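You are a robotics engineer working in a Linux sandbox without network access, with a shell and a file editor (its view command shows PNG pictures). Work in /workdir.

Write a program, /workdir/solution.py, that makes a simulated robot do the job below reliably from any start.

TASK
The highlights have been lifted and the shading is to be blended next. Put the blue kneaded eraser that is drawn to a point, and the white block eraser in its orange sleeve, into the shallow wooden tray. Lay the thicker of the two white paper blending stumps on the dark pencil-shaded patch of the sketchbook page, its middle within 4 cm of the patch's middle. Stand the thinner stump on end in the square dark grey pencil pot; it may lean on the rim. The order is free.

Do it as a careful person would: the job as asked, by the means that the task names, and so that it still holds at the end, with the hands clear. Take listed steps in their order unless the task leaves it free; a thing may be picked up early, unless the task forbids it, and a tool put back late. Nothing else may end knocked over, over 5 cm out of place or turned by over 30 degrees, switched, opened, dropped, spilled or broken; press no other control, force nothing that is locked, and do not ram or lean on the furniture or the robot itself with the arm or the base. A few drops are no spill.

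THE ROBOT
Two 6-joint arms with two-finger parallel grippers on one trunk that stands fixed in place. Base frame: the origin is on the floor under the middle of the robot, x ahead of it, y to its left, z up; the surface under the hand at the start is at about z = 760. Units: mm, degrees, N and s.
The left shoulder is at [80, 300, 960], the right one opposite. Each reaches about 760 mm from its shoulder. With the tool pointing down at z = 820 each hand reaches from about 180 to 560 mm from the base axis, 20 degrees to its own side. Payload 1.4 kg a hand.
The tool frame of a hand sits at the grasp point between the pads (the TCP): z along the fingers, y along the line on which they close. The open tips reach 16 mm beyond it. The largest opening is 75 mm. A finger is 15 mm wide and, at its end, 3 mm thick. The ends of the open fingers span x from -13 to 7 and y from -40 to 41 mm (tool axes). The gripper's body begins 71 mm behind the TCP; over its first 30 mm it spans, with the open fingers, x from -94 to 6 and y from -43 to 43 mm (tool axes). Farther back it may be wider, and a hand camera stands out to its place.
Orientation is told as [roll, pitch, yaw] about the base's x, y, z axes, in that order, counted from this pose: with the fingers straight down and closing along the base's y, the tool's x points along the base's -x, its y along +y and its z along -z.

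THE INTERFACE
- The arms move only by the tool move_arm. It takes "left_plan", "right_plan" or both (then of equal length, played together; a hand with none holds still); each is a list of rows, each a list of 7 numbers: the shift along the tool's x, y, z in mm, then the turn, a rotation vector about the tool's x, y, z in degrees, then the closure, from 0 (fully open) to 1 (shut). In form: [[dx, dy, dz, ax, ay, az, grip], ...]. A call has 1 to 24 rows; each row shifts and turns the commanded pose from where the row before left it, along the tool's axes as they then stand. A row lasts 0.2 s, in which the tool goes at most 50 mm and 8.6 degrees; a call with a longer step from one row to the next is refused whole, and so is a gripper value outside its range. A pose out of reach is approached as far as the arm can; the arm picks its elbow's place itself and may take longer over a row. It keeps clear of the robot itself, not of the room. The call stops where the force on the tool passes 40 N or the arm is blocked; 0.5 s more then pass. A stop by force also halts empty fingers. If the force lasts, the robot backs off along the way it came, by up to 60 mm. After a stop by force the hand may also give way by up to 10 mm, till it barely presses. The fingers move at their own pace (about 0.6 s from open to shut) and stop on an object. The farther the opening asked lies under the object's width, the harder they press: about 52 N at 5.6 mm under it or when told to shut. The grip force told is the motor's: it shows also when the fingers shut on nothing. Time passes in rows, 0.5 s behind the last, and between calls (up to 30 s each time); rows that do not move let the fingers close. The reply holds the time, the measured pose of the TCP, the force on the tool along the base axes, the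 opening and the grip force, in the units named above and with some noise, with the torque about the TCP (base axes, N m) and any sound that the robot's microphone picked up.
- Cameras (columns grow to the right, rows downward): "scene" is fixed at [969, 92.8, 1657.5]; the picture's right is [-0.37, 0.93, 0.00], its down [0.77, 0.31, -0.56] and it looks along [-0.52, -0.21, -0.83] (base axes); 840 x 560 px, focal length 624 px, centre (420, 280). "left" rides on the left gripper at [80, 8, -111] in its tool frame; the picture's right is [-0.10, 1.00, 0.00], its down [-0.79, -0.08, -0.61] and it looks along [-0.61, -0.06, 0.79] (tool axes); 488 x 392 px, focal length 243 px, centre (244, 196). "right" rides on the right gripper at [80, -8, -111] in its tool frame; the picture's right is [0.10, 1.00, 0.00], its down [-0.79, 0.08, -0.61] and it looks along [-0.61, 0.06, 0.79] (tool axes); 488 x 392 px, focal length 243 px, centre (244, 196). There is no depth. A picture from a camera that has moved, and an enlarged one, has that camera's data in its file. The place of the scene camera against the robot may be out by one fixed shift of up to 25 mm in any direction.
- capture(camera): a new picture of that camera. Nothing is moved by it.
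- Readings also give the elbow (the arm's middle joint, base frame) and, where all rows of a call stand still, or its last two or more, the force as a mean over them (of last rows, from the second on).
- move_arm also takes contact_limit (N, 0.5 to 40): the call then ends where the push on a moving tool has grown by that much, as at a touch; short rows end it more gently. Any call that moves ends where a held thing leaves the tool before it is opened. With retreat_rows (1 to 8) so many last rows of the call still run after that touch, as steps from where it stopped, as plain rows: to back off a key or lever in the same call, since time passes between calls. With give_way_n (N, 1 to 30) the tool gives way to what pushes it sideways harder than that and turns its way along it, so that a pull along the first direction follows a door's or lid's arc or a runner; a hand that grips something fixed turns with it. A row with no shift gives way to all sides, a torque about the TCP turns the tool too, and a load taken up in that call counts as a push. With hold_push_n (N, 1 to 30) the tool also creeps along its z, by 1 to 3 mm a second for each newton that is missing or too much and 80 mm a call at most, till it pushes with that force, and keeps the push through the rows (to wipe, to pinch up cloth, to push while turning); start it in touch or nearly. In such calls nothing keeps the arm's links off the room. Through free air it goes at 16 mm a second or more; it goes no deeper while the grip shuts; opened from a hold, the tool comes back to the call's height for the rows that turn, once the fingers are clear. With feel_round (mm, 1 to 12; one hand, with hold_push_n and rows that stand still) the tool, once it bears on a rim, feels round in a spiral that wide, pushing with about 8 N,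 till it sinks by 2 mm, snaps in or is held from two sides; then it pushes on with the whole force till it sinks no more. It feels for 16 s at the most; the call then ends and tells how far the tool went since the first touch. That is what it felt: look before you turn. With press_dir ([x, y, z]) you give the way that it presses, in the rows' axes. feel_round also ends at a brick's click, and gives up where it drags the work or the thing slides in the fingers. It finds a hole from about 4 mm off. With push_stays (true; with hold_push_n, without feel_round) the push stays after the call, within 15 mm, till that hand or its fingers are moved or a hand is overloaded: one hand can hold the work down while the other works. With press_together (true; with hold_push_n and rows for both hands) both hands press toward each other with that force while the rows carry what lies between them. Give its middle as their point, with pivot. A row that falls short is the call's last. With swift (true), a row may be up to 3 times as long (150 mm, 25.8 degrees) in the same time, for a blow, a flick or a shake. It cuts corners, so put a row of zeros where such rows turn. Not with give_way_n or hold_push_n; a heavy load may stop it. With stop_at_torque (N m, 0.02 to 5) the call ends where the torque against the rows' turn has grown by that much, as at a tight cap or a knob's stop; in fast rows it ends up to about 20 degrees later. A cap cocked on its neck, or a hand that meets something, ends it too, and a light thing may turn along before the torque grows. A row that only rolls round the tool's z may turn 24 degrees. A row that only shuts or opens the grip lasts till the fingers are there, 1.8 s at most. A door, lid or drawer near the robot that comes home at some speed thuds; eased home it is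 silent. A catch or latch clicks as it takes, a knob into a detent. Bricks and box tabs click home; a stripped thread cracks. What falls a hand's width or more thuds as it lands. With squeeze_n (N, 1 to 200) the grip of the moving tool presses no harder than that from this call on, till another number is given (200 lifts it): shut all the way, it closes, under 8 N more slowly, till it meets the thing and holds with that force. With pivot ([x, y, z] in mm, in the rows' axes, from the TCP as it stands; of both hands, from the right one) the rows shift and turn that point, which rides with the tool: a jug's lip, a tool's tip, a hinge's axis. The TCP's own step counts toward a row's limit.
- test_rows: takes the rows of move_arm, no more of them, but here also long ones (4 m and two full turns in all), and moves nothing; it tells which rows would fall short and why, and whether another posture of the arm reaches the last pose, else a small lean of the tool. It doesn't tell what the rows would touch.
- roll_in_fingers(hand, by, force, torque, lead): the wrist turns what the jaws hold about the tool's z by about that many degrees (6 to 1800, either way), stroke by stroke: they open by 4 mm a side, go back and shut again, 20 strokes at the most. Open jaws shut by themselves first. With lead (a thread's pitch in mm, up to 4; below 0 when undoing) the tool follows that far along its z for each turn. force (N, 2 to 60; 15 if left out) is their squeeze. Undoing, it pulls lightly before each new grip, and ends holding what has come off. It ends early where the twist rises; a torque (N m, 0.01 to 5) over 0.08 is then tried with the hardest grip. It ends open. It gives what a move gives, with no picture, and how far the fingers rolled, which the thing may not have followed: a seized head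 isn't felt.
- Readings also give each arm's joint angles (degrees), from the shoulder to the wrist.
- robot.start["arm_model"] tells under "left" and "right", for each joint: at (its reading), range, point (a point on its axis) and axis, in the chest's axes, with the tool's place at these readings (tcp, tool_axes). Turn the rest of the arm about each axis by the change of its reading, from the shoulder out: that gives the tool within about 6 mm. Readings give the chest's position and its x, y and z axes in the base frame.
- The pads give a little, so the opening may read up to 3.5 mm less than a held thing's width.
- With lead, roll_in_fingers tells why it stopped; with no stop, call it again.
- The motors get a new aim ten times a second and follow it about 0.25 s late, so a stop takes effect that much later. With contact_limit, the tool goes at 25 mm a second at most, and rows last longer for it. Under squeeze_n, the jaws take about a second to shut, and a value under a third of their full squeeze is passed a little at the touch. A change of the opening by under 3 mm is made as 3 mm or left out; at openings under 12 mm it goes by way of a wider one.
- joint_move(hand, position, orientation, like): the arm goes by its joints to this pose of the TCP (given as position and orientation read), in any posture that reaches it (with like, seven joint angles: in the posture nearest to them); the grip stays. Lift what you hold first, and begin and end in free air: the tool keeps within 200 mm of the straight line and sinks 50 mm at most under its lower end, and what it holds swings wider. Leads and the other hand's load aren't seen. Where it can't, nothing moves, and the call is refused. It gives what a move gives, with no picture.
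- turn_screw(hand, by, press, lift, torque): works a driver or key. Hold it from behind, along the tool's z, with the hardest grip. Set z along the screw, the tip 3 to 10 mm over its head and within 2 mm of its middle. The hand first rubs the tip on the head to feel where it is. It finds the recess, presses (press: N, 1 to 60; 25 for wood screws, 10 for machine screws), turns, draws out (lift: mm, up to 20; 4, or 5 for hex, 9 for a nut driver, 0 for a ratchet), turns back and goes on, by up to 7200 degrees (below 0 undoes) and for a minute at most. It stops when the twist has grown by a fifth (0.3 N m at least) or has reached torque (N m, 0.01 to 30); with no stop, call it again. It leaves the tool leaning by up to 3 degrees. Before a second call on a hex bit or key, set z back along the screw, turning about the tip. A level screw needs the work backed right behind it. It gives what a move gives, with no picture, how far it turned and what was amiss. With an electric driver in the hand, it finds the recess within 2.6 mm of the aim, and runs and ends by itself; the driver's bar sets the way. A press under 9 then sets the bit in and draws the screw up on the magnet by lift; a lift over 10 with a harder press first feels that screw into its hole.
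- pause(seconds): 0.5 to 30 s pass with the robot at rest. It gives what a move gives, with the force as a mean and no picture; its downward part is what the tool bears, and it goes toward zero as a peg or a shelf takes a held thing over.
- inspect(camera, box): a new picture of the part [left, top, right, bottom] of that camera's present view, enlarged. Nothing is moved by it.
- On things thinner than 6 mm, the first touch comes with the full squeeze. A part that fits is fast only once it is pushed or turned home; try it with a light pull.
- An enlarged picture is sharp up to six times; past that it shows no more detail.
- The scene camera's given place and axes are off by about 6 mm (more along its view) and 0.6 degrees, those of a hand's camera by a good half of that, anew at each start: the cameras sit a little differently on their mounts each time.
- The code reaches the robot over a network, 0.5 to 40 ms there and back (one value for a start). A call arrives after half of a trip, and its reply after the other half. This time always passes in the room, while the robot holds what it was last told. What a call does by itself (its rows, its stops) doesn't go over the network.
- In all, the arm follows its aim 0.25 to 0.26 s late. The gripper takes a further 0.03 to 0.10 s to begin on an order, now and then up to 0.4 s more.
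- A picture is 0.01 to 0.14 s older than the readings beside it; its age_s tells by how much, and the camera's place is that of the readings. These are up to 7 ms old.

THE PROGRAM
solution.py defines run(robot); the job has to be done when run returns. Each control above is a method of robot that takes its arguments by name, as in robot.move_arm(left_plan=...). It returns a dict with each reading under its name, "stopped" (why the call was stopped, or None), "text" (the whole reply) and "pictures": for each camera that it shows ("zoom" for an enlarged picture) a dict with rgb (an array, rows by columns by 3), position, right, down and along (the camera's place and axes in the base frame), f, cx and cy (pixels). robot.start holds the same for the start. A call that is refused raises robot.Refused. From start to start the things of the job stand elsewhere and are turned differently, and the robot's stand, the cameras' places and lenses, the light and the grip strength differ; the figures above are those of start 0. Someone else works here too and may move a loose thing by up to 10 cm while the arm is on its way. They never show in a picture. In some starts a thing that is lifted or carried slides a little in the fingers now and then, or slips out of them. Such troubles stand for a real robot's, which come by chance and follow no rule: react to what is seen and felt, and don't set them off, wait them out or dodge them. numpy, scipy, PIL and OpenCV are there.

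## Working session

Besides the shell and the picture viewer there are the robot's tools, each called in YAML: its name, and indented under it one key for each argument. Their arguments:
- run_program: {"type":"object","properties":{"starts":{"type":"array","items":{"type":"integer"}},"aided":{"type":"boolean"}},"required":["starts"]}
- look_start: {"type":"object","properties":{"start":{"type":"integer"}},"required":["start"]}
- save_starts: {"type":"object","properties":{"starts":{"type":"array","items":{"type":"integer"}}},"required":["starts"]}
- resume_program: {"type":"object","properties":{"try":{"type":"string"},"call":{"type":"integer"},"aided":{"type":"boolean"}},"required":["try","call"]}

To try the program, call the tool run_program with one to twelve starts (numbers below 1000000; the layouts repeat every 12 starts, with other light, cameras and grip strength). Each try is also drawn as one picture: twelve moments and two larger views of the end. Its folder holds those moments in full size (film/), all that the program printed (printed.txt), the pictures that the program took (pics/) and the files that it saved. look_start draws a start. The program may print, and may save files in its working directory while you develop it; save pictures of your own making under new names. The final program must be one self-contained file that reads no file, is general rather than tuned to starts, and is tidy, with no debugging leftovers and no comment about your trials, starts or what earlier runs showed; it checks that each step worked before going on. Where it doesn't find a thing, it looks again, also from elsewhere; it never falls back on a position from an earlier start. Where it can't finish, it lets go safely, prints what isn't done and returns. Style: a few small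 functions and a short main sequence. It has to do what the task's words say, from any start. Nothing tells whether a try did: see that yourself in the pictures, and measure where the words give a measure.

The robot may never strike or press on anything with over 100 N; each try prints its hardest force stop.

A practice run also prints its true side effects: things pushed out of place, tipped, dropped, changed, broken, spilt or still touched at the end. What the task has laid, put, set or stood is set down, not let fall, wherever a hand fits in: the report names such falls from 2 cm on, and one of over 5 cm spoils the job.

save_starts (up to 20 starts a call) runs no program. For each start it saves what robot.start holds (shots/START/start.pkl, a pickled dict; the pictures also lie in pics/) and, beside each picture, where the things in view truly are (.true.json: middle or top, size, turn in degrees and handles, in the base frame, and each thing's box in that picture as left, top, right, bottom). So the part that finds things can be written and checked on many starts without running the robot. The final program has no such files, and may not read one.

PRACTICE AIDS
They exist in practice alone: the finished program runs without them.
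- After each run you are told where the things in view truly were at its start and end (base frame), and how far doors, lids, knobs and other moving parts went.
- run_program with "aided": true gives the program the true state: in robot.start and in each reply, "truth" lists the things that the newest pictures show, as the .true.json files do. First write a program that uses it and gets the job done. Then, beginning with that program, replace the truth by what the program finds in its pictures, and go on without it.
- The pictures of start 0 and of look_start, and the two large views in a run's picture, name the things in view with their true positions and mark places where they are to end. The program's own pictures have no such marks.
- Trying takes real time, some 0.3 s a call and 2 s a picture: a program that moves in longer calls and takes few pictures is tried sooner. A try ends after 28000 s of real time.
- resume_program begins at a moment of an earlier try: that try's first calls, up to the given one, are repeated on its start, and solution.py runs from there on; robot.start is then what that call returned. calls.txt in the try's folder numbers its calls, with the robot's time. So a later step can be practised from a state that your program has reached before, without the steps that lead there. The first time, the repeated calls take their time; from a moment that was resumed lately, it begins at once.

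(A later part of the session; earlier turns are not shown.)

```bash
cd /workdir; cat runs/044_start3009/dbg.txt | head -120; ls runs | tail -15
```

```text
6 survey [0. 0.] [] headp 1.00 [ 730. -170.] -10|tray 0.99 (-5,-13,0)|patch 1.00 [ 521. -137.] 359|pot 0.89 (1,13,2)|knead 0.99 (10,-23,0)|block 1.00 (-11,3,-2)|thick 0.70 (-17,20,-3)|thin  1.00 (-7,10,-0)
6 plan thin stump left -48 0 0 6 
9  recog thin  1.00 (-16,-6,2) -8.0
13  sight pick thin  0.87 (-17,-2,1)
16  sight pick thin  0.86 (-34,-8,1)
19  sight pick thin  0.73 (-18,-1,1)
23  touch [0. 1. 5.] 33.0
26  gap 6.6
32  sight sight_pot pot 0.90 (-14,16,0)
32  foot [ 21. -11.  -5.] [705.  36. 914.] {'centre': [718.0, 33.0, 949.0], 'yaw': 141.0, 'tilt': 77, 'foot_top_z': [884.0, 1013.0]}
39  sight sight_pot pot 0.88 (-14,16,2)
39  foot [20. -8. -8.] [680.  47. 878.] {'centre': [694.0, 44.0, 913.0], 'yaw': 140.0, 'tilt': 76, 'foot_top_z': [849.0, 978.0]}
47  touch [ 2.  0. 21.] 6.6
47  STAGE touch  903.8 6.6 (array([11., -9.]), [763.0, 891.0]) ([688.0, 51.0], -178.0)
48  STAGE rise (10,) 905.4 6.6 (array([ 9., -8.]), [763.0, 891.0]) ([688.0, 51.0], -178.0)
55  touch [ 2. -0.  1.] 6.6
55  STAGE touch  905.0 6.6 (array([31., -9.]), [765.0, 892.0]) ([694.0, 51.0], -178.0)
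56  STAGE rise (1,) 906.1 6.6 (array([31., -9.]), [765.0, 892.0]) ([694.0, 51.0], -178.0)
56 MOVED pot [-6.  0. -4.] transfer/transfer/stand/let_go/set_gap/play
57  STAGE gap (14.6,) 905.6 14.7 (array([-1., 13.]), [761.0, 865.0]) ([688.0, 51.0], -178.0)
58  STAGE rise (8,) 905.1 14.7 (array([-1., 13.]), [761.0, 865.0]) ([688.0, 51.0], -178.0)
59  STAGE gap (27.6,) 906.1 27.6 (array([-1., 13.]), [761.0, 865.0]) ([688.0, 51.0], -178.0)
60  STAGE rise (110,) 1018.8 27.6 (array([-1., 13.]), [761.0, 865.0]) ([688.0, 51.0], -178.0)
66 survey [18. -1.] [] headp 1.00 [ 781. -211.] -3|tray 1.00 (13,-9,-0)|patch 1.00 [ 540. -138.] -1|pot 0.82 (-17,15,2)|knead 0.99 (23,-8,0)|block 1.00 (-7,-15,-3)|thick 0.70 (-19,3,-4)|thin  0.60 (-40,-228,29)
66 plan thin stump right -48 180 20 0 RELAY
69  recog thin  0.46 (-50,-208,27) -16.0
73  sight pick thin  0.50 (-47,-209,27)
76  sight pick thin  0.48 (-40,-208,27)
79  sight pick thin  0.54 (-37,-207,27)
83  touch [ 1.  2. 20.] 33.0
90  touch [-1. -1. -0.] 33.0
92 SETBACK the fingers did not close on the thin stump
101 survey [19. 11.] [] headp 1.00 [ 776. -186.] -6|tray 1.00 (12,1,0)|patch 1.00 [ 541. -127.] -1|pot 0.86 (-18,4,2)|knead 0.99 (15,-1,0)|block 1.00 (4,-14,-3)|thick 0.70 (-8,1,-4)
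113 SETBACK neither hand can take the thin stump there
119 survey [19. 11.] [] headp 1.00 [ 776. -187.] -6|tray 1.00 (11,2,0)|patch 1.00 [ 541. -127.] -1|pot 0.81 (-18,4,2)|knead 0.99 (14,-1,0)|block 1.00 (4,-14,-3)|thick 0.69 (-8,1,-4)
131 SETBACK neither hand can take the thin stump there
137 survey [19. 11.] [] headp 1.00 [ 774. -174.] -10|tray 1.00 (11,1,0)|patch 1.00 [ 541. -127.] -1|pot 0.87 (-19,4,2)|knead 1.00 (15,-1,0)|block 1.00 (4,-14,-3)|thick 0.69 (-7,1,-3)
149 SETBACK neither hand can take the thin stump there
155 survey [19. 11.] [] headp 1.00 [ 774. -174.] -9|tray 0.99 (11,2,1)|patch 1.00 [ 541. -127.] -1|pot 0.85 (-18,4,2)|knead 1.00 (15,-1,0)|block 1.00 (4,-14,-3)|thick 0.69 (-8,1,-4)
167 SETBACK neither hand can take the thin stump there
173 survey [19. 11.] [] headp 1.00 [ 774. -174.] -10|tray 1.00 (12,1,0)|patch 1.00 [ 541. -127.] -1|pot 0.84 (-19,4,2)|knead 0.99 (15,-1,0)|block 1.00 (4,-14,-3)|thick 0.69 (-8,1,-4)
185 SETBACK neither hand can take the thin stump there
191 survey [19. 11.] [] headp 1.00 [ 774. -174.] -9|tray 0.99 (11,2,0)|patch 1.00 [ 541. -127.] -1|pot 0.83 (-18,4,2)|knead 1.00 (14,-2,0)|block 1.00 (4,-14,-3)|thick 0.70 (-7,1,-3)
203 SETBACK neither hand can take the thin stump there
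209 survey [19. 11.] [] headp 1.00 [ 776. -187.] -6|tray 0.99 (11,2,0)|patch 1.00 [ 541. -127.] -1|pot 0.84 (-18,4,2)|knead 0.99 (14,-0,0)|block 1.00 (4,-14,-3)|thick 0.69 (-8,1,-4)
221 SETBACK neither hand can take the thin stump there
227 survey [19. 11.] [] headp 1.00 [ 776. -186.] -6|tray 1.00 (11,2,1)|patch 1.00 [ 541. -127.] -1|pot 0.89 (-18,4,2)|knead 0.99 (14,-1,0)|block 1.00 (4,-14,-3)|thick 0.69 (-8,1,-4)
239 SETBACK neither hand can take the thin stump there
245 survey [19. 11.] [] headp 1.00 [ 775. -187.] -5|tray 0.99 (11,1,0)|patch 1.00 [ 541. -127.] -1|pot 0.80 (-18,4,2)|knead 0.99 (15,-1,0)|block 1.00 (4,-14,-3)|thick 0.69 (-8,1,-4)
245 end kneaded eraser [230. -94.] 772.0 None
245 end block eraser [ 41. 186.] 766.0 [760.0, 773.0]
245 end thick stump [417.0, -211.0, 771.0] 771.0 [765.0, 777.0]
245 end thin stump [  1. -13.] 813.0 [761.0, 865.0]
042_start3022
042_start3023
043_start3023
044_start3000
044_start3001
044_start3002
044_start3003
044_start3009
044_start3016
044_start3017
044_start3018
044_start3019
044_start3020
044_start3022
044_start3023
```

```bash
cd /workdir; wc -l parts/*; cat parts/g_main.py; cat parts/e_hand.py
```

```text
   91 parts/a_head.py
  358 parts/b_sight.py
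  113 parts/c_arm.py
  119 parts/d_plan.py
  161 parts/e_hand.py
  133 parts/f_desk.py
  204 parts/g_main.py
   20 parts/x_aided.py
    8 parts/x_collect.py
   60 parts/x_dev.py
   24 parts/x_fake.py
   28 parts/x_fault.py
   11 parts/x_pot.py
   27 parts/x_touch.py
 1357 total
# ---------------------------------------------------------------- the job

SQUEEZE = {"kneaded eraser": 1, "block eraser": 15, "thick stump": 20, "thin stump": 20}  # putty keeps every dent
GAP_WHEN_HELD = {"kneaded eraser": (14.5, 28), "block eraser": (9, 26), "thick stump": (8.8, 14), "thin stump": (4.5, 8.8)}
POT_ENTRY = 116.0  # the foot is looked at once more this far above the pot's floor
POT_CORNER = 42.0  # how far towards a corner the stump is held where it passes the rim
ROUNDS, ATTEMPTS = 2, 5


def places_for(desk, name):
    """Where a thing may end, and from what height it is brought down there."""
    thing, goal = desk.things[name], desk.things[GOALS[name]]
    if goal.name == "pot":
        return standing_places(thing, goal, desk.view.origin), POT_APPROACH
    return goal_places(thing, goal, desk.obstacles(name)), CARRY_HEIGHT


def halfway_places(desk, name):
    """Free places on the cloth from which the thing can be taken to its goal with a plain grip."""
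    thing, obstacles = desk.things[name], desk.obstacles(name)
    onward, grip = choose_grip(thing, *places_for(desk, name), obstacles, anywhere=True)
    middles, spots = square(DESK, 300, 25), []
    middles = middles[(desk.outline.find_simplex(middles[:, None, :2] + np.transpose(oval(170, 170))) >= 0).all(-1)]
    footprint = np.meshgrid(np.linspace(-1, 1, 11) * (thing.size[0] / 2 + 25), np.linspace(-40, 40, 7))
    for yaw in range(0, 360, 20) if grip else ():
        free = np.nan_to_num(cloth(desk.view.prober(middles, heading(yaw), False)(*footprint, 0))).mean(-1)
        position, axes = grip.pose(Thing(name, np.zeros(2), yaw))
        costs = 20 * (1 - free) + strain(grip.side, middles * [1, 1, 0] + position, axes[None], 32, obstacles)
        spots += [(middles[i, :2], yaw + flip, onward + costs[i])
                  for i in np.argsort(costs)[:12] if free[i] > 0.9 for flip in (0, 180)]
    return lying_places(thing, spots, obstacles) if spots else None


def plan(desk, name, failed):
    """A grip for the thing, and places to lay it halfway if its goal is awkward to reach in one go."""
    thing, obstacles = desk.things[name], desk.obstacles(name)
    cost, grip = choose_grip(thing, *places_for(desk, name), obstacles, failed)
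    if cost > 3.5 and (halfway := halfway_places(desk, name)):
        detour, other_grip = choose_grip(thing, halfway, CARRY_HEIGHT, obstacles, failed)
        if detour + 0.5 < cost:
            return other_grip, halfway
    if grip is None:
        raise Setback(f"neither hand can take the {name} there")
    return grip, None


def approach(desk, name):
    """Bring a hand over the thing, planning anew if it has been moved meanwhile."""
    failed = list(desk.tried[name])
    for _ in range(4):
        grip, halfway = plan(desk, name, failed)
        desk.tried[name] = failed + [grip]
        hand = desk.hands[grip.side]
        for other in desk.hands.values():
            if other is not hand:
                other.park()
        hand.travel(*grip.look_pose(desk.things[name]))
        eye = desk.check(hand, name)
        thing = desk.things[name]
        if eye is not None and joint_room(grip.side, *grip.pose(thing)) > 2:
            return hand, grip, eye, halfway
    raise Setback(f"the {name} does not stay within reach")


def pick(hand, thing, grip, eye):
    """Come down over the thing, steering by the hand's camera, feel for what it lies on, and take it."""
    hand.set_gap(thing.size[1] + SPARE_GAP, squeeze_n=SQUEEZE[thing.name])
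    confirmed = False
    for height in (75, 45, 24):
        position, axes = grip.pose(thing)
        hand.lower_to(above(hand.side, position, axes, height), axes)
        view = hand.view()
        seen = sight(view, thing, 15, lenience=0.78, aligned=True)
        if seen and (abs(thing.local(seen.xy)) < [24, 12]).all():
            thing, eye, confirmed = seen, view.origin, True
    if not confirmed:
        raise Setback(f"from close by, the {thing.name} does not show under the fingers")
    error = hand.touch_along(*grip.pose(thing), thing.at(thing.floor + thing.size[2] / 2) - eye,
                             leeway=0.2 * thing.size[0] * thing.axis)
    thing = replace(thing, xy=thing.xy + error[:2], floor=thing.floor + error[2])
    source = hand.position, hand.axes
    narrowest, widest = GAP_WHEN_HELD[thing.name]
    hand.shut()
    if hand.gap > widest:  # fingertips that still bear on the floor can stall a light squeeze
        hand.rise(1.5)
        hand.shut()
    if not narrowest < hand.gap < widest:
        raise Setback(f"the fingers did not close on the {thing.name}")
    middle, axes = held_at(*source, thing)
    hand.load = Load((middle, axes), middle + np.outer(np.linspace(-0.5, 0.5, 7), axes[:, 0] * thing.size[0]), source)
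    hand.rise(CARRY_HEIGHT)


def destination(desk, hand, name, places, rise):
    _, position, axes = best_place(hand.side, hand.load.held, places, rise, desk.obstacles(name), hand.axes)
    if position is None:
        raise Setback(f"the hand cannot set the {name} down there")
    return position, axes


def lay(desk, hand, name):
    """Look at the goal from over its near end, and set the thing down on it."""
    for _ in range(4):
        position, axes = destination(desk, hand, name, *places_for(desk, name))
        lookout = desk.things[GOALS[name]].at(position[2] + CARRY_HEIGHT) + 35 * axes[:, 0] * [1, 1, 0]
        if not np.isfinite(strain(hand.side, lookout, axes, 30, desk.obstacles(name))):
            lookout = position + CARRY_HEIGHT * UP
        hand.travel(lookout, axes, desk.obstacles(name))
        if desk.check(hand, GOALS[name]) is not None:
            return hand.set_down(*destination(desk, hand, name, *places_for(desk, name)), desk.obstacles(name))
    raise Setback(f"the {GOALS[name]} does not stay in place")


def sight_pot(desk, view):
    return sight(view, replace(desk.things["pot"], floor=TABLE), 130, lenience=0.75)


def hover_over_pot(desk, hand, name):
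    """Hold the stump upright over the pot; returns the pose that stands it inside, and a view of both."""
    for _ in range(4):
        position, axes = destination(desk, hand, name, *places_for(desk, name))
        hand.travel(position + POT_APPROACH * UP, axes, desk.obstacles(name))
        hand.reach(position + POT_APPROACH * UP, axes)
        known, view = desk.things["pot"], desk.overview()
        if (seen := sight_pot(desk, view)) is None:
            break
        desk.things["pot"] = seen
        if norm(seen.xy - known.xy) < 15:
            return position + np.append(seen.xy - known.xy, 0), axes, view
    raise Setback("the pot is not where it was")


def stand(desk, hand, name):
    """Steer the stump's foot into the pot by the scene camera, and let go once it bears on the bottom."""
    planned, axes, view = hover_over_pot(desk, hand, name)
    foot, top = sorted(hand.load.points[[0, -1]], key=lambda end: (axes @ end)[2])
    upward = (top - foot) / norm(top - foot)
    position, errors = planned, []
    for height in (POT_APPROACH, POT_ENTRY):
        if height == POT_ENTRY:
            hand.lower_to(position + height * UP, axes)
            view = desk.overview()
            if (seen := sight_pot(desk, view)) and norm(seen.xy - desk.things["pot"].xy) > 20:
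                raise Setback("the pot has been moved")
        if (error := foot_error(view, hand.position + hand.axes @ foot, hand.axes @ upward)) is not None:
            errors.append(error)
            position = planned - min(errors, key=lambda error: error[2])  # a dim end may look short, but not long
            hand.reach(position + height * UP, axes)
    # Let go far from the corner, the stump would topple onto the rim and its foot would skid.
    lean = axes @ upward * [1, 1, 0]
    hand.lower_to(position + 36 * UP, axes)
    hand.touch_along(position, axes, desk.things["pot"].at(TABLE + POT_ENTRY) - view.origin,
                     onward=lean * (POT_CORNER / norm(lean) - SIZES["pot"][2]))
    hand.rise(1)
    hand.let_go(lift=8)  # fingers that open at the rim would drag the pot


def transfer(desk, name):
    for needed in (GOALS[name], name):
        if needed not in desk.things:
            desk.search(needed)
    desk.doubted.append(replace(desk.things[name]))
    hand, grip, eye, halfway = approach(desk, name)
    pick(hand, desk.things[name], grip, eye)
    desk.laid.discard(name)
    desk.doubted.clear()
    desk.settle()
    if not halfway and np.isinf(best_place(hand.side, hand.load.held, *places_for(desk, name), desk.obstacles(name))[0]):
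        halfway = halfway_places(desk, name)
    if halfway:
        hand.set_down(*destination(desk, hand, name, halfway, CARRY_HEIGHT), desk.obstacles(name))
        desk.tried[name].clear()
    else:
        (stand if GOALS[name] == "pot" else lay)(desk, hand, name)
        desk.laid.add(name)


def back_off(desk, name):
    """After a setback, put back what a hand still holds, and lift it clear."""
    for hand in desk.hands.values():
        with suppress(Setback):
            if hand.load:
                hand.set_gap(0)
                hand.rise(max(0, TABLE + 140 - (hand.position + hand.load.points @ hand.axes.T)[:, 2].min()))
                hand.set_down(*hand.load.source, desk.obstacles(name))
        with suppress(Setback):
            if hand.load or hand.position[2] < TABLE + 100:
                hand.let_go()


def run(robot):
    desk = Desk(robot)
    desk.survey()
    for _, name, _ in product(range(ROUNDS), GOALS, range(ATTEMPTS)):
        if desk.is_done(name):
            continue
        try:
            transfer(desk, name)
        except Setback as setback:
            print(f"Setback with the {name}: {setback}")
            back_off(desk, name)
        desk.survey()
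    for name, goal in GOALS.items():
        print(f"The {name} is at the {goal}." if name in desk.arrived else f"Not done: the {name} is not at the {goal}.")
# ---------------------------------------------------------------- moving a hand

OPEN_GAP = 75.0
FRICTION_LAG = np.array([0.12, 0.6, 0.25, 0.25, 0.15, 0.2])  # degrees that each joint trails its aim
TOUCH_RANGE = 32.0  # how far from the reckoned height a surface may be felt
PARK_JOINTS = np.array([-66.0, 20.0, 80.0, 70.0, 90.0, 0.0])

Load = namedtuple("Load", "held points source")  # how a thing sits in the hand, and the pose that took it


class Hand:
    """One arm. Its joints are soft, so it keeps the commanded pose (aim) beside the one it reads."""

    def __init__(self, robot, side, page, tint):
        self.robot, self.side, self.page, self.tint = robot, side, page, tint
        self.casts = casts_in(robot.start["pictures"][side], page, tint)
        self.closure = 0.0
        self.load = None
        self.note(robot.start)
        self.aim = self.position, self.axes

    def note(self, reply):
        self.position = np.array(reply[f"{self.side}_position"])
        angles = reply[f"{self.side}_orientation"]
        self.axes = Rotation.from_euler("xyz", angles, degrees=True).as_matrix() @ TOOL_DOWN
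        self.joints = np.delete(reply[f"{self.side}_joint angles"], 2)
        self.gap = reply[f"{self.side}_finger_gap"]

    def view(self):
        """A new picture without the fingers, its colours set by all that this camera has shown of the page."""
        picture = self.robot.capture(camera=self.side)["pictures"][self.side]
        self.casts = np.vstack([self.casts, casts_in(picture, self.page, self.tint)])
        view = View(picture, self.tint * (np.median(self.casts, 0) if len(self.casts) > 150 else 1))
        for part in silhouette(self.gap):
            view.hide(self.position + part @ self.axes.T)
        return view

    def play(self, rows, **options):
        for first in range(0, len(rows), 24):
            plan = [[*map(float, row), self.closure] for row in rows[first:first + 24]]
            try:
                reply = self.robot.move_arm(**{f"{self.side}_plan": plan}, **options)
            except self.robot.Refused as refusal:
                reply = {**self.robot.pause(seconds=0.5), "stopped": str(refusal)}
            self.note(reply)
            if trouble := reply["stopped"] or (self.load and self.gap < 2 and "it slipped from the fingers"):
                self.aim = self.position, self.axes
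                if not (self.closure < 1 and "left the tool" in trouble):  # loose fingers lose a thing as it lands
                    raise Setback(trouble)

    def follow(self, poses, stride=30.0):
        """Go through the poses in straight lines, by at most `stride` mm a row."""
        rows = []
        for position, axes in poses:
            shift, spin = position - self.aim[0], turn_vector(self.aim[1].T @ axes)
            count = int(max(1, np.ceil(norm(shift) / stride), np.ceil(norm(spin) / 8)))
            rows += [[*shift @ self.aim[1] @ turn(spin * i / count) / count, *spin / count] for i in range(count)]
            self.aim = position, axes
        self.play(rows)

    def set_gap(self, gap, **options):
        self.closure = float(np.clip(1 - gap / OPEN_GAP, 0, 1))
        self.play([np.zeros(6)] * 4, **options)

    def shut(self):
        """Close till the fingers stand still, which takes a while with a light squeeze."""
        gap = np.inf
        while gap - self.gap > 1:
            gap = self.gap
            self.set_gap(0)

    def travel(self, position, axes, obstacles=()):
        """Swing to a pose by the joints, high when empty and low over the table when laden."""
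        start, goal = self.joints, joints_for(self.side, position, axes)
        if np.isnan(goal).any():
            raise Setback("a pose is out of reach")
        points = np.vstack([*hull(self.gap), *(self.load.points if self.load else ())])
        lowest = TABLE + (40 if self.load else 150)
        margins = [(other, 45 if other.size[2] > 50 else 20) for other in obstacles]
        poses = []
        for joints in np.linspace(start, goal, 2 + int(abs(goal - start).max() / 4)):
            for _ in range(90):
                pose = pose_for(self.side, joints)
                placed = pose[0] + points @ pose[1].T
                if placed[:, 2].min() > lowest and all(distance_to(o, placed).min() > margin for o, margin in margins):
                    break
                joints[1] -= 0.5
            poses.append(pose)
        self.follow(poses + [(position, axes)], 45.0)

    def reach(self, position, axes, stride=10.0):
        """Go to a pose close by, leading each joint by what its friction holds it back."""
        goal, lead = joints_for(self.side, position, axes), joints_for(self.side, *self.aim) - self.joints
        if np.isnan(goal).any():
            raise Setback("a pose is out of reach")
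        way = np.sign(goal - self.joints) * (abs(goal - self.joints) > 0.1)
        lead = np.nan_to_num(lead)
        lead = np.where(way == 0, lead, way * np.maximum(way * lead, FRICTION_LAG))
        self.follow([pose_for(self.side, goal + lead)], stride)

    def lower_to(self, position, axes):
        """Come down to a pose in free air, the last bit in a move of its own."""
        if self.position[2] > position[2] + 15 or norm((position - self.position)[:2]) > 4:
            self.reach(position + 8 * UP, axes)
        self.reach(position, axes)

    def touch_down(self, position, axes):
        """Sink towards a pose, and past it if need be, till the hand stops following; then stop pressing."""
        step = max(3.5, norm((position - ARM_FOOT * MIRROR[self.side])[:2]) / 100)  # stretched out, the arm has more play
        heights = [self.position[2]]
        while len(heights) < 3 or heights[-3] - heights[-1] > 0.4 * step:
            if heights[-1] < position[2] - TOUCH_RANGE:
                raise Setback("the hand felt nothing under it")
            self.reach(np.append(position[:2], heights[-1] - step), axes)
            heights.append(self.position[2])
        lead = np.nan_to_num(joints_for(self.side, *self.aim) - self.joints)
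        self.follow([pose_for(self.side, self.joints + np.clip(lead, -FRICTION_LAG, FRICTION_LAG))])
        if heights[-1] > position[2] + TOUCH_RANGE:
            raise Setback("the hand met something on its way down")

    def touch_along(self, position, axes, ray, onward=0.0, leeway=0.0):
        """Touch down at a pose that is known only to lie along a camera's ray; returns how far it was out.

        The height that is felt tells where on the ray it is. The hand ends there, shifted by `onward`,
        and by some of the `leeway` where the arm is too short.
        """
        self.touch_down(reachable(self.side, position, axes, leeway), axes)
        error = ray * (self.position[2] - position[2]) / ray[2]
        position = reachable(self.side, position + error + onward, axes, leeway)
        if norm(position - self.position) > 6:
            self.rise(10)
            self.lower_to(position + 8 * UP, axes)
            self.touch_down(position, axes)
        return error

    def rise(self, height):
        self.reach(above(self.side, self.position, self.axes, height), self.axes)

    def let_go(self, lift=0.0):
        """Open slowly, so that nothing is flicked or rolled, and lift the hand clear: by `lift` as soon as the grip is loose."""
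        self.load, gap = None, self.gap
        self.set_gap(gap + 8)
        if lift:
            self.rise(lift)
        self.set_gap(max(gap, 6) + 21)
        self.rise(110)

    def set_down(self, position, axes, obstacles):
        self.travel(position + CARRY_HEIGHT * UP, axes, obstacles)
        self.lower_to(position + 28 * UP, axes)
        if self.gap > 14:  # at the touch, shut fingers would bite into putty; narrow openings cannot be held
            self.closure = 1 - self.gap / OPEN_GAP
        self.touch_down(position, axes)
        self.let_go()

    def park(self):
        self.closure = 0.0
        if abs(self.joints - PARK_JOINTS).max() > 8:
            self.travel(*pose_for(self.side, PARK_JOINTS))
```

```bash
cd /workdir; cat parts/a_head.py parts/d_plan.py parts/f_desk.py
```

```text
"""Tidy a drawing desk: both erasers into the tray, the thick blending stump onto
the shaded patch, the thin one upright into the pencil pot.

Things are found by fitting their known shapes to pictures: first in the scene
camera, then in the hand's camera as the hand comes near. Heights are found by
touch. Lengths are in mm and angles in degrees, in the base frame.
"""
from collections import namedtuple
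from contextlib import suppress
from dataclasses import dataclass, replace
from itertools import product

import cv2
import numpy as np
from scipy.spatial import Delaunay
from scipy.spatial.transform import Rotation

TABLE = 760.0
FLOOR = TABLE + 3  # between the cloth and the page or the tray's bottom
DESK = np.array([500.0, 0.0, TABLE])  # the middle of what the arms can reach
UP = np.array([0.0, 0.0, 1.0])
TOOL_DOWN = np.diag([-1.0, 1.0, -1.0])

# Length, width and height of the things of the job.
SIZES = {
    "kneaded eraser": (46, 25, 17),
    "block eraser": (58, 22, 13),
    "thick stump": (145, 12, 12),
    "thin stump": (130, 8, 8),
    "tray": (190, 110, 18),
    "pot": (78, 78, 98),
    "filled pot": (110, 110, 132),
    "patch": (195, 70, 5),
    "headphones": (190, 190, 85),
}
GOALS = {"kneaded eraser": "tray", "block eraser": "tray", "thick stump": "patch", "thin stump": "pot"}


class Setback(Exception):
    """A step did not work; the job goes on from a fresh look."""


@dataclass
class Thing:
    name: str
    xy: np.ndarray
    yaw: float
    score: float = 0.0
    floor: float = FLOOR  # the height of what it lies on

    @property
    def size(self):
        return SIZES[self.name]

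    @property
    def axis(self):
        return heading(self.yaw)

    def at(self, z):
        return np.append(self.xy, z)

    def local(self, points):
        """Offsets of points from the middle, along and across the thing."""
        return (np.asarray(points)[..., :2] - self.xy) @ turn(UP * self.yaw)[:2, :2]

    def corners(self, bottom, top):
        half = np.array(self.size[:2]) / 2
        return np.array([self.at(z) + turn(UP * self.yaw) @ [*half * signs, 0]
                         for z in (bottom, top) for signs in product((-1, 1), repeat=2)])


def turn(vector):
    return Rotation.from_rotvec(vector, degrees=True).as_matrix()


def turn_vector(matrix):
    return Rotation.from_matrix(matrix).as_rotvec(degrees=True)


def heading(yaw):
    return np.array([np.cos(np.radians(yaw)), np.sin(np.radians(yaw)), 0.0])


def norm(vector):
    return np.linalg.norm(vector, axis=-1)


def dot(a, b):
    return np.sum(a * b, axis=-1)


# ---------------------------------------------------------------- choosing how to grip and set down

GRIP_SHIFTS = {"kneaded eraser": (0,), "block eraser": (0, -10, 10),
               "thick stump": (0, -20, 20, -38, 38, -50, 50), "thin stump": (0, -20, 20, -48, 48)}
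SPARE_GAP = 24.0  # the fingers come down this much wider than the thing
LOOK_HEIGHT = 105.0
CARRY_HEIGHT = 50.0
POT_APPROACH = 154.0  # the stump's foot starts this far above the pot's floor

# Where a thing may be set down, and a line of sight (point, direction) that the hand is to leave free on its way there.
Places = namedtuple("Places", "middles frames costs sightline", defaults=[None])


@dataclass
class Grip:
    """A way to take a lying thing from above, closing across it."""
    side: str
    shift: float  # of the pads along the thing, from its middle
    flip: float   # 0: the camera is on the side that the thing's axis points to; 180: opposite
    lean: float   # along the thing, fingertips away from the camera
    roll: float   # about the thing

    def pose(self, thing):
        """The tool's pose with the pads beside the thing and the lower fingertip on the floor."""
        axes = (turn(UP * (thing.yaw + self.flip + 180)) @ turn([self.roll, 0, 0])
                @ turn([0, -self.lean, 0]) @ TOOL_DOWN)
        tip_height = 7 * abs(axes[2, 0]) + (thing.size[1] + SPARE_GAP) / 2 * abs(axes[2, 1])
        middle = thing.at(thing.floor + thing.size[2] / 2) + self.shift * thing.axis
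        tips = middle + axes[:, 2] * (tip_height - thing.size[2] / 2) / axes[2, 2]
        return tips - axes @ FINGERTIP, axes

    def look_pose(self, thing):
        """A pose above, from which the hand's camera sees the whole thing."""
        position, axes = replace(self, shift=self.shift / 3).pose(thing)
        back = -axes[:, 2] if self.lean > 0 else UP
        return position + LOOK_HEIGHT * back, axes


def held_at(position, axes, thing):
    """A lying thing's middle and axes, told in the frame of the tool that grips it."""
    return (thing.at(thing.floor + thing.size[2] / 2) - position) @ axes, axes.T @ turn(UP * thing.yaw)


def lying_places(thing, spots, obstacles):
    """Places for a thing that lies at one of the spots (xy, yaw, cost)."""
    xy, yaws, costs = map(np.array, zip(*spots))
    middles = np.column_stack([xy, np.full(len(xy), FLOOR + thing.size[2] / 2)])
    frames = turn(np.outer(yaws, UP))
    points = middles[:, None] + np.linspace(-0.5, 0.5, 7)[:, None] * thing.size[0] * frames[:, None, :, 0]
    return Places(middles, frames, costs + sum(crowding(distance_to(other, points).min(-1)) for other in obstacles))


def goal_places(thing, goal, obstacles):
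    """Places on the patch's middle or in either half of the tray, best along it."""
    alongs, askew = ((0,), 2.0) if goal.name == "patch" else ((-38, 38), 0.3)
    return lying_places(thing, [(goal.xy + along * goal.axis[:2], goal.yaw + spin, askew * np.sin(np.radians(spin)) ** 2)
                                for along, spin in product(alongs, range(0, 360, 15))], obstacles)


def standing_places(thing, pot, eye):
    """Places for a stump on either end in the pot's middle, leaning to a corner and not seen end on by the scene camera."""
    foot, places = pot.at(FLOOR + POT_APPROACH), []
    line = (eye - foot) / norm(eye - foot)
    for corner, (tilt, cost) in product(pot.yaw + np.arange(45, 360, 90), ((12, 0.0), (16, 0.8))):
        lean = turn(heading(corner + 90) * tilt)
        cost += 1.5 * ramp(norm(np.cross(line, lean @ UP)), 0.4, 0.1)
        places += [(pot.at(FLOOR) + lean @ UP * thing.size[0] / 2, lean @ turn(UP * spin) @ turn([0, end, 0]), cost)
                   for end, spin in product((90, -90), range(0, 360, 10))]
    return Places(*map(np.array, zip(*places)), (foot, line))


def best_place(side, held, places, rise, obstacles, like=None):
    """The cheapest tool pose that puts the held thing in one of the places: (cost, position, axes)."""
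    middles, frames, costs, sightline = places
    axes = frames @ held[1].T
    positions = middles - axes @ held[0]
    able = joint_room(side, positions, axes) > 3
    if able.any():
        positions, axes = positions[able], axes[able]
        costs = (costs[able] + strain(side, positions, axes, 30, obstacles)
                 + 0.5 * strain(side, positions + rise * UP, axes, 30, obstacles))
        if sightline:
            body = (positions + rise * UP - sightline[0])[:, None] + hull(30)[1] @ np.swapaxes(axes, -1, -2)
            costs += 1.2 * ramp(norm(np.cross(body, sightline[1])).min(-1), 45, 15)
        if like is not None:
            costs += norm(turn_vector(like.T @ axes)) / 300
        best = np.argmin(costs)
        if np.isfinite(costs[best]):
            return costs[best], positions[best], axes[best]
    return np.inf, None, None


def choose_grip(thing, places, rise, obstacles, failed=(), anywhere=False):
    """The grip, of either hand, that best serves taking the thing and setting it down: (cost, grip).

    Grips like those that have failed cost more. With `anywhere`, the thing counts as lying wherever it is easy to take.
    """
    leans = (0, 10, -10, 20, 30, 40, 46) + ((-18, -25) if thing.name == "thin stump" else ())
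    gap = thing.size[1] + SPARE_GAP
    ranked = []
    for values in product(MIRROR, GRIP_SHIFTS[thing.name], (0, 180), leans, (0, -6, 6, -12, 12)):
        grip = Grip(*values)
        cost = (grip.lean / 30) ** 2 + (grip.roll / 7) ** 2 + (grip.shift / 45) ** 2
        cost += 0.5 * sum((other.side, other.flip, other.lean) == (grip.side, grip.flip, grip.lean) for other in failed)
        if not anywhere:
            position, axes = grip.pose(thing)
            stations = np.array([position, position + CARRY_HEIGHT * UP, grip.look_pose(thing)[0]])
            cost += strain(grip.side, stations, axes[None], gap, obstacles) @ [1, 0.25, 0.25]
        ranked.append((cost, grip))
    best_cost, best = np.inf, None
    for cost, grip in sorted(ranked, key=lambda entry: entry[0]):
        if cost >= best_cost:
            break
        cost += best_place(grip.side, held_at(*grip.pose(thing), thing), places, rise, obstacles)[0]
        if cost < best_cost:
            best_cost, best = cost, grip
    return best_cost, best


# ---------------------------------------------------------------- keeping track of the desk

LOOKOUT_JOINTS = [np.array([swing, 12.0, 100.0, 55.0, 90.0, 0.0]) for swing in (-5, 25, 55)]


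class Desk:
    """Where the things are, in the frame in which the hands move."""

    def __init__(self, robot):
        self.robot = robot
        self.tint = tint_of(robot.start["pictures"]["scene"])
        page = page_of(View(robot.start["pictures"]["scene"], self.tint))
        self.hands = {side: Hand(robot, side, page, self.tint) for side in MIRROR}
        self.things, self.view, self.outline = {}, None, None
        self.laid, self.arrived = set(), set()  # let go at its goal; seen there
        self.surveyed = set()  # placed by the scene camera alone
        self.doubted = []  # sightings that have not led to a grip
        self.tried = {name: [] for name in GOALS}  # grips that have not brought a thing to its goal
        self.shift, self.shifts = np.zeros(2), []  # how far the scene camera is out

    def obstacles(self, name):
        filled = name != "thin stump" and "thin stump" in self.arrived
        return [replace(thing, name="filled pot") if thing.name == "pot" and filled else thing
                for thing in self.things.values() if thing.name not in (name, "patch")]

    def overview(self):
        """The scene camera's picture, put together from four enlarged quarters."""
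        rows, columns = np.array(self.robot.start["pictures"]["scene"]["rgb"].shape[:2]) // 2
        tiles = [[self.robot.inspect(camera="scene", box=[int(edge) for edge in (left, top, left + columns, top + rows)])
                  ["pictures"]["zoom"] for left in (0, columns)] for top in (0, rows)]
        rgb = np.vstack([np.hstack([tile["rgb"] for tile in row]) for row in tiles])
        return View({**tiles[0][0], "rgb": rgb, "position": tiles[0][0]["position"] + np.append(self.shift, 0)}, self.tint)

    def reframe(self, shift):
        for thing in self.things.values():
            thing.xy = thing.xy + shift - self.shift
        self.shift = shift

    def settle(self):
        """Go back from what the last posture saw to what all postures agree on."""
        if self.shifts:
            self.reframe(np.median(self.shifts, 0))

    def locate(self, view, name, middle=DESK, reach=400, lenience=1.0):
        """The best sighting of a thing on the table, or None. What is known to be another thing does not count."""
        found = find(view, name, np.append(middle[:2], FLOOR), reach, 4, self.outline)
        if name == "thin stump" and (twin := self.things.get("thick stump")):
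            apart = [60, 18] if view is self.view else [90, 45]
            found = [thing for thing in found if (abs(twin.local(thing.xy)) > apart).any()]
        for thing in found:
            if name in GOALS and "headphones" in self.things:
                thing.score *= ramp(norm(thing.xy - self.things["headphones"].xy), 60, 150)
            if view is self.view:
                thing.score *= 0.9 ** sum(other.name == name and norm(other.xy - thing.xy) < 40 for other in self.doubted)
        best = max(found, key=lambda thing: thing.score, default=None)
        return best if best and best.score > LOOKS[name].least * lenience else None

    def at_goal(self, thing):
        goal = self.things.get(GOALS[thing.name])
        if goal is None or goal.name == "pot":
            return False
        if goal.name == "patch":
            return norm(thing.xy - goal.xy) < 27
        return (abs(goal.local(thing.xy)) < np.array(goal.size[:2]) / 2 - 12).all()

    def survey(self):
        """With the arms out of the way, find every thing and see which have arrived."""
        for hand in self.hands.values():
            with suppress(Setback):
                hand.park()
        self.settle()
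        self.view = view = self.overview()
        self.outline = table_outline(view)
        self.surveyed = set()
        for name in ("headphones", "tray", "patch", "pot"):
            self.enter(self.locate(view, name))
        pot = self.things.get("pot")
        filled = bool(pot and self.tried["thin stump"] and pot_is_filled(view, pot))
        if pot:
            view.hide(pot.corners(TABLE, TABLE + pot.size[2]))
        for name, goal in GOALS.items():
            self.things.pop(name, None)
            seen = None
            if name in self.laid and goal != "pot":
                seen = sight(view, replace(self.things[goal], name=name, floor=FLOOR), 75, lenience=0.55)
            if not (seen and self.at_goal(seen)):
                seen = self.locate(view, name, lenience=1.4 if goal == "pot" and filled and name in self.laid else 1)
            self.enter(seen)
        self.arrived = {name for name, goal in GOALS.items()
                        if (self.at_goal(self.things[name]) if name in self.things else goal == "pot" and filled)}

    def enter(self, seen):
        if seen:
            self.things[seen.name] = seen
            self.surveyed.add(seen.name)

    def is_done(self, name):
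        """What fell into its place is laid again, unless it is out of the fingers' way in the pot."""
        return name in self.arrived and (name in self.laid or GOALS[name] == "pot")

    def search(self, name):
        """Look over the table with the hands' cameras for a thing that the scene camera does not show."""
        for hand in self.hands.values():
            for joints in LOOKOUT_JOINTS:
                hand.travel(*pose_for(hand.side, joints))
                view = hand.view()
                for other in self.obstacles(name):
                    if other.size[2] > 50:
                        view.hide(other.corners(TABLE, TABLE + other.size[2]))
                if seen := self.locate(view, name, hand.position, 300):
                    self.things[name] = seen
                    return
            hand.park()
        self.doubted.clear()
        raise Setback(f"the {name} is nowhere to be seen")

    def check(self, hand, name):
        """Look at a thing with a hand's camera; returns the camera's place if the thing is where it was thought."""
        known, view = self.things[name], hand.view()
        near, best = recognise(view, known), self.locate(view, name, known.xy, 130)
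        seen = turned_like(best, known) if best and (near is None or best.score > 1.4 * near.score) else near
        if seen is None:
            raise Setback(f"the {name} is not where it was")
        offset = seen.xy - known.xy
        in_place = norm(offset) < (35 if self.shifts else 50) and abs(seen.yaw - known.yaw) < 25
        if in_place and name in self.surveyed and norm(self.shift + offset) < 60:
            self.reframe(self.shift + offset)
            self.shifts.append(self.shift)
        self.surveyed.discard(name)
        self.things[name] = seen
        return view.origin if in_place else None
```

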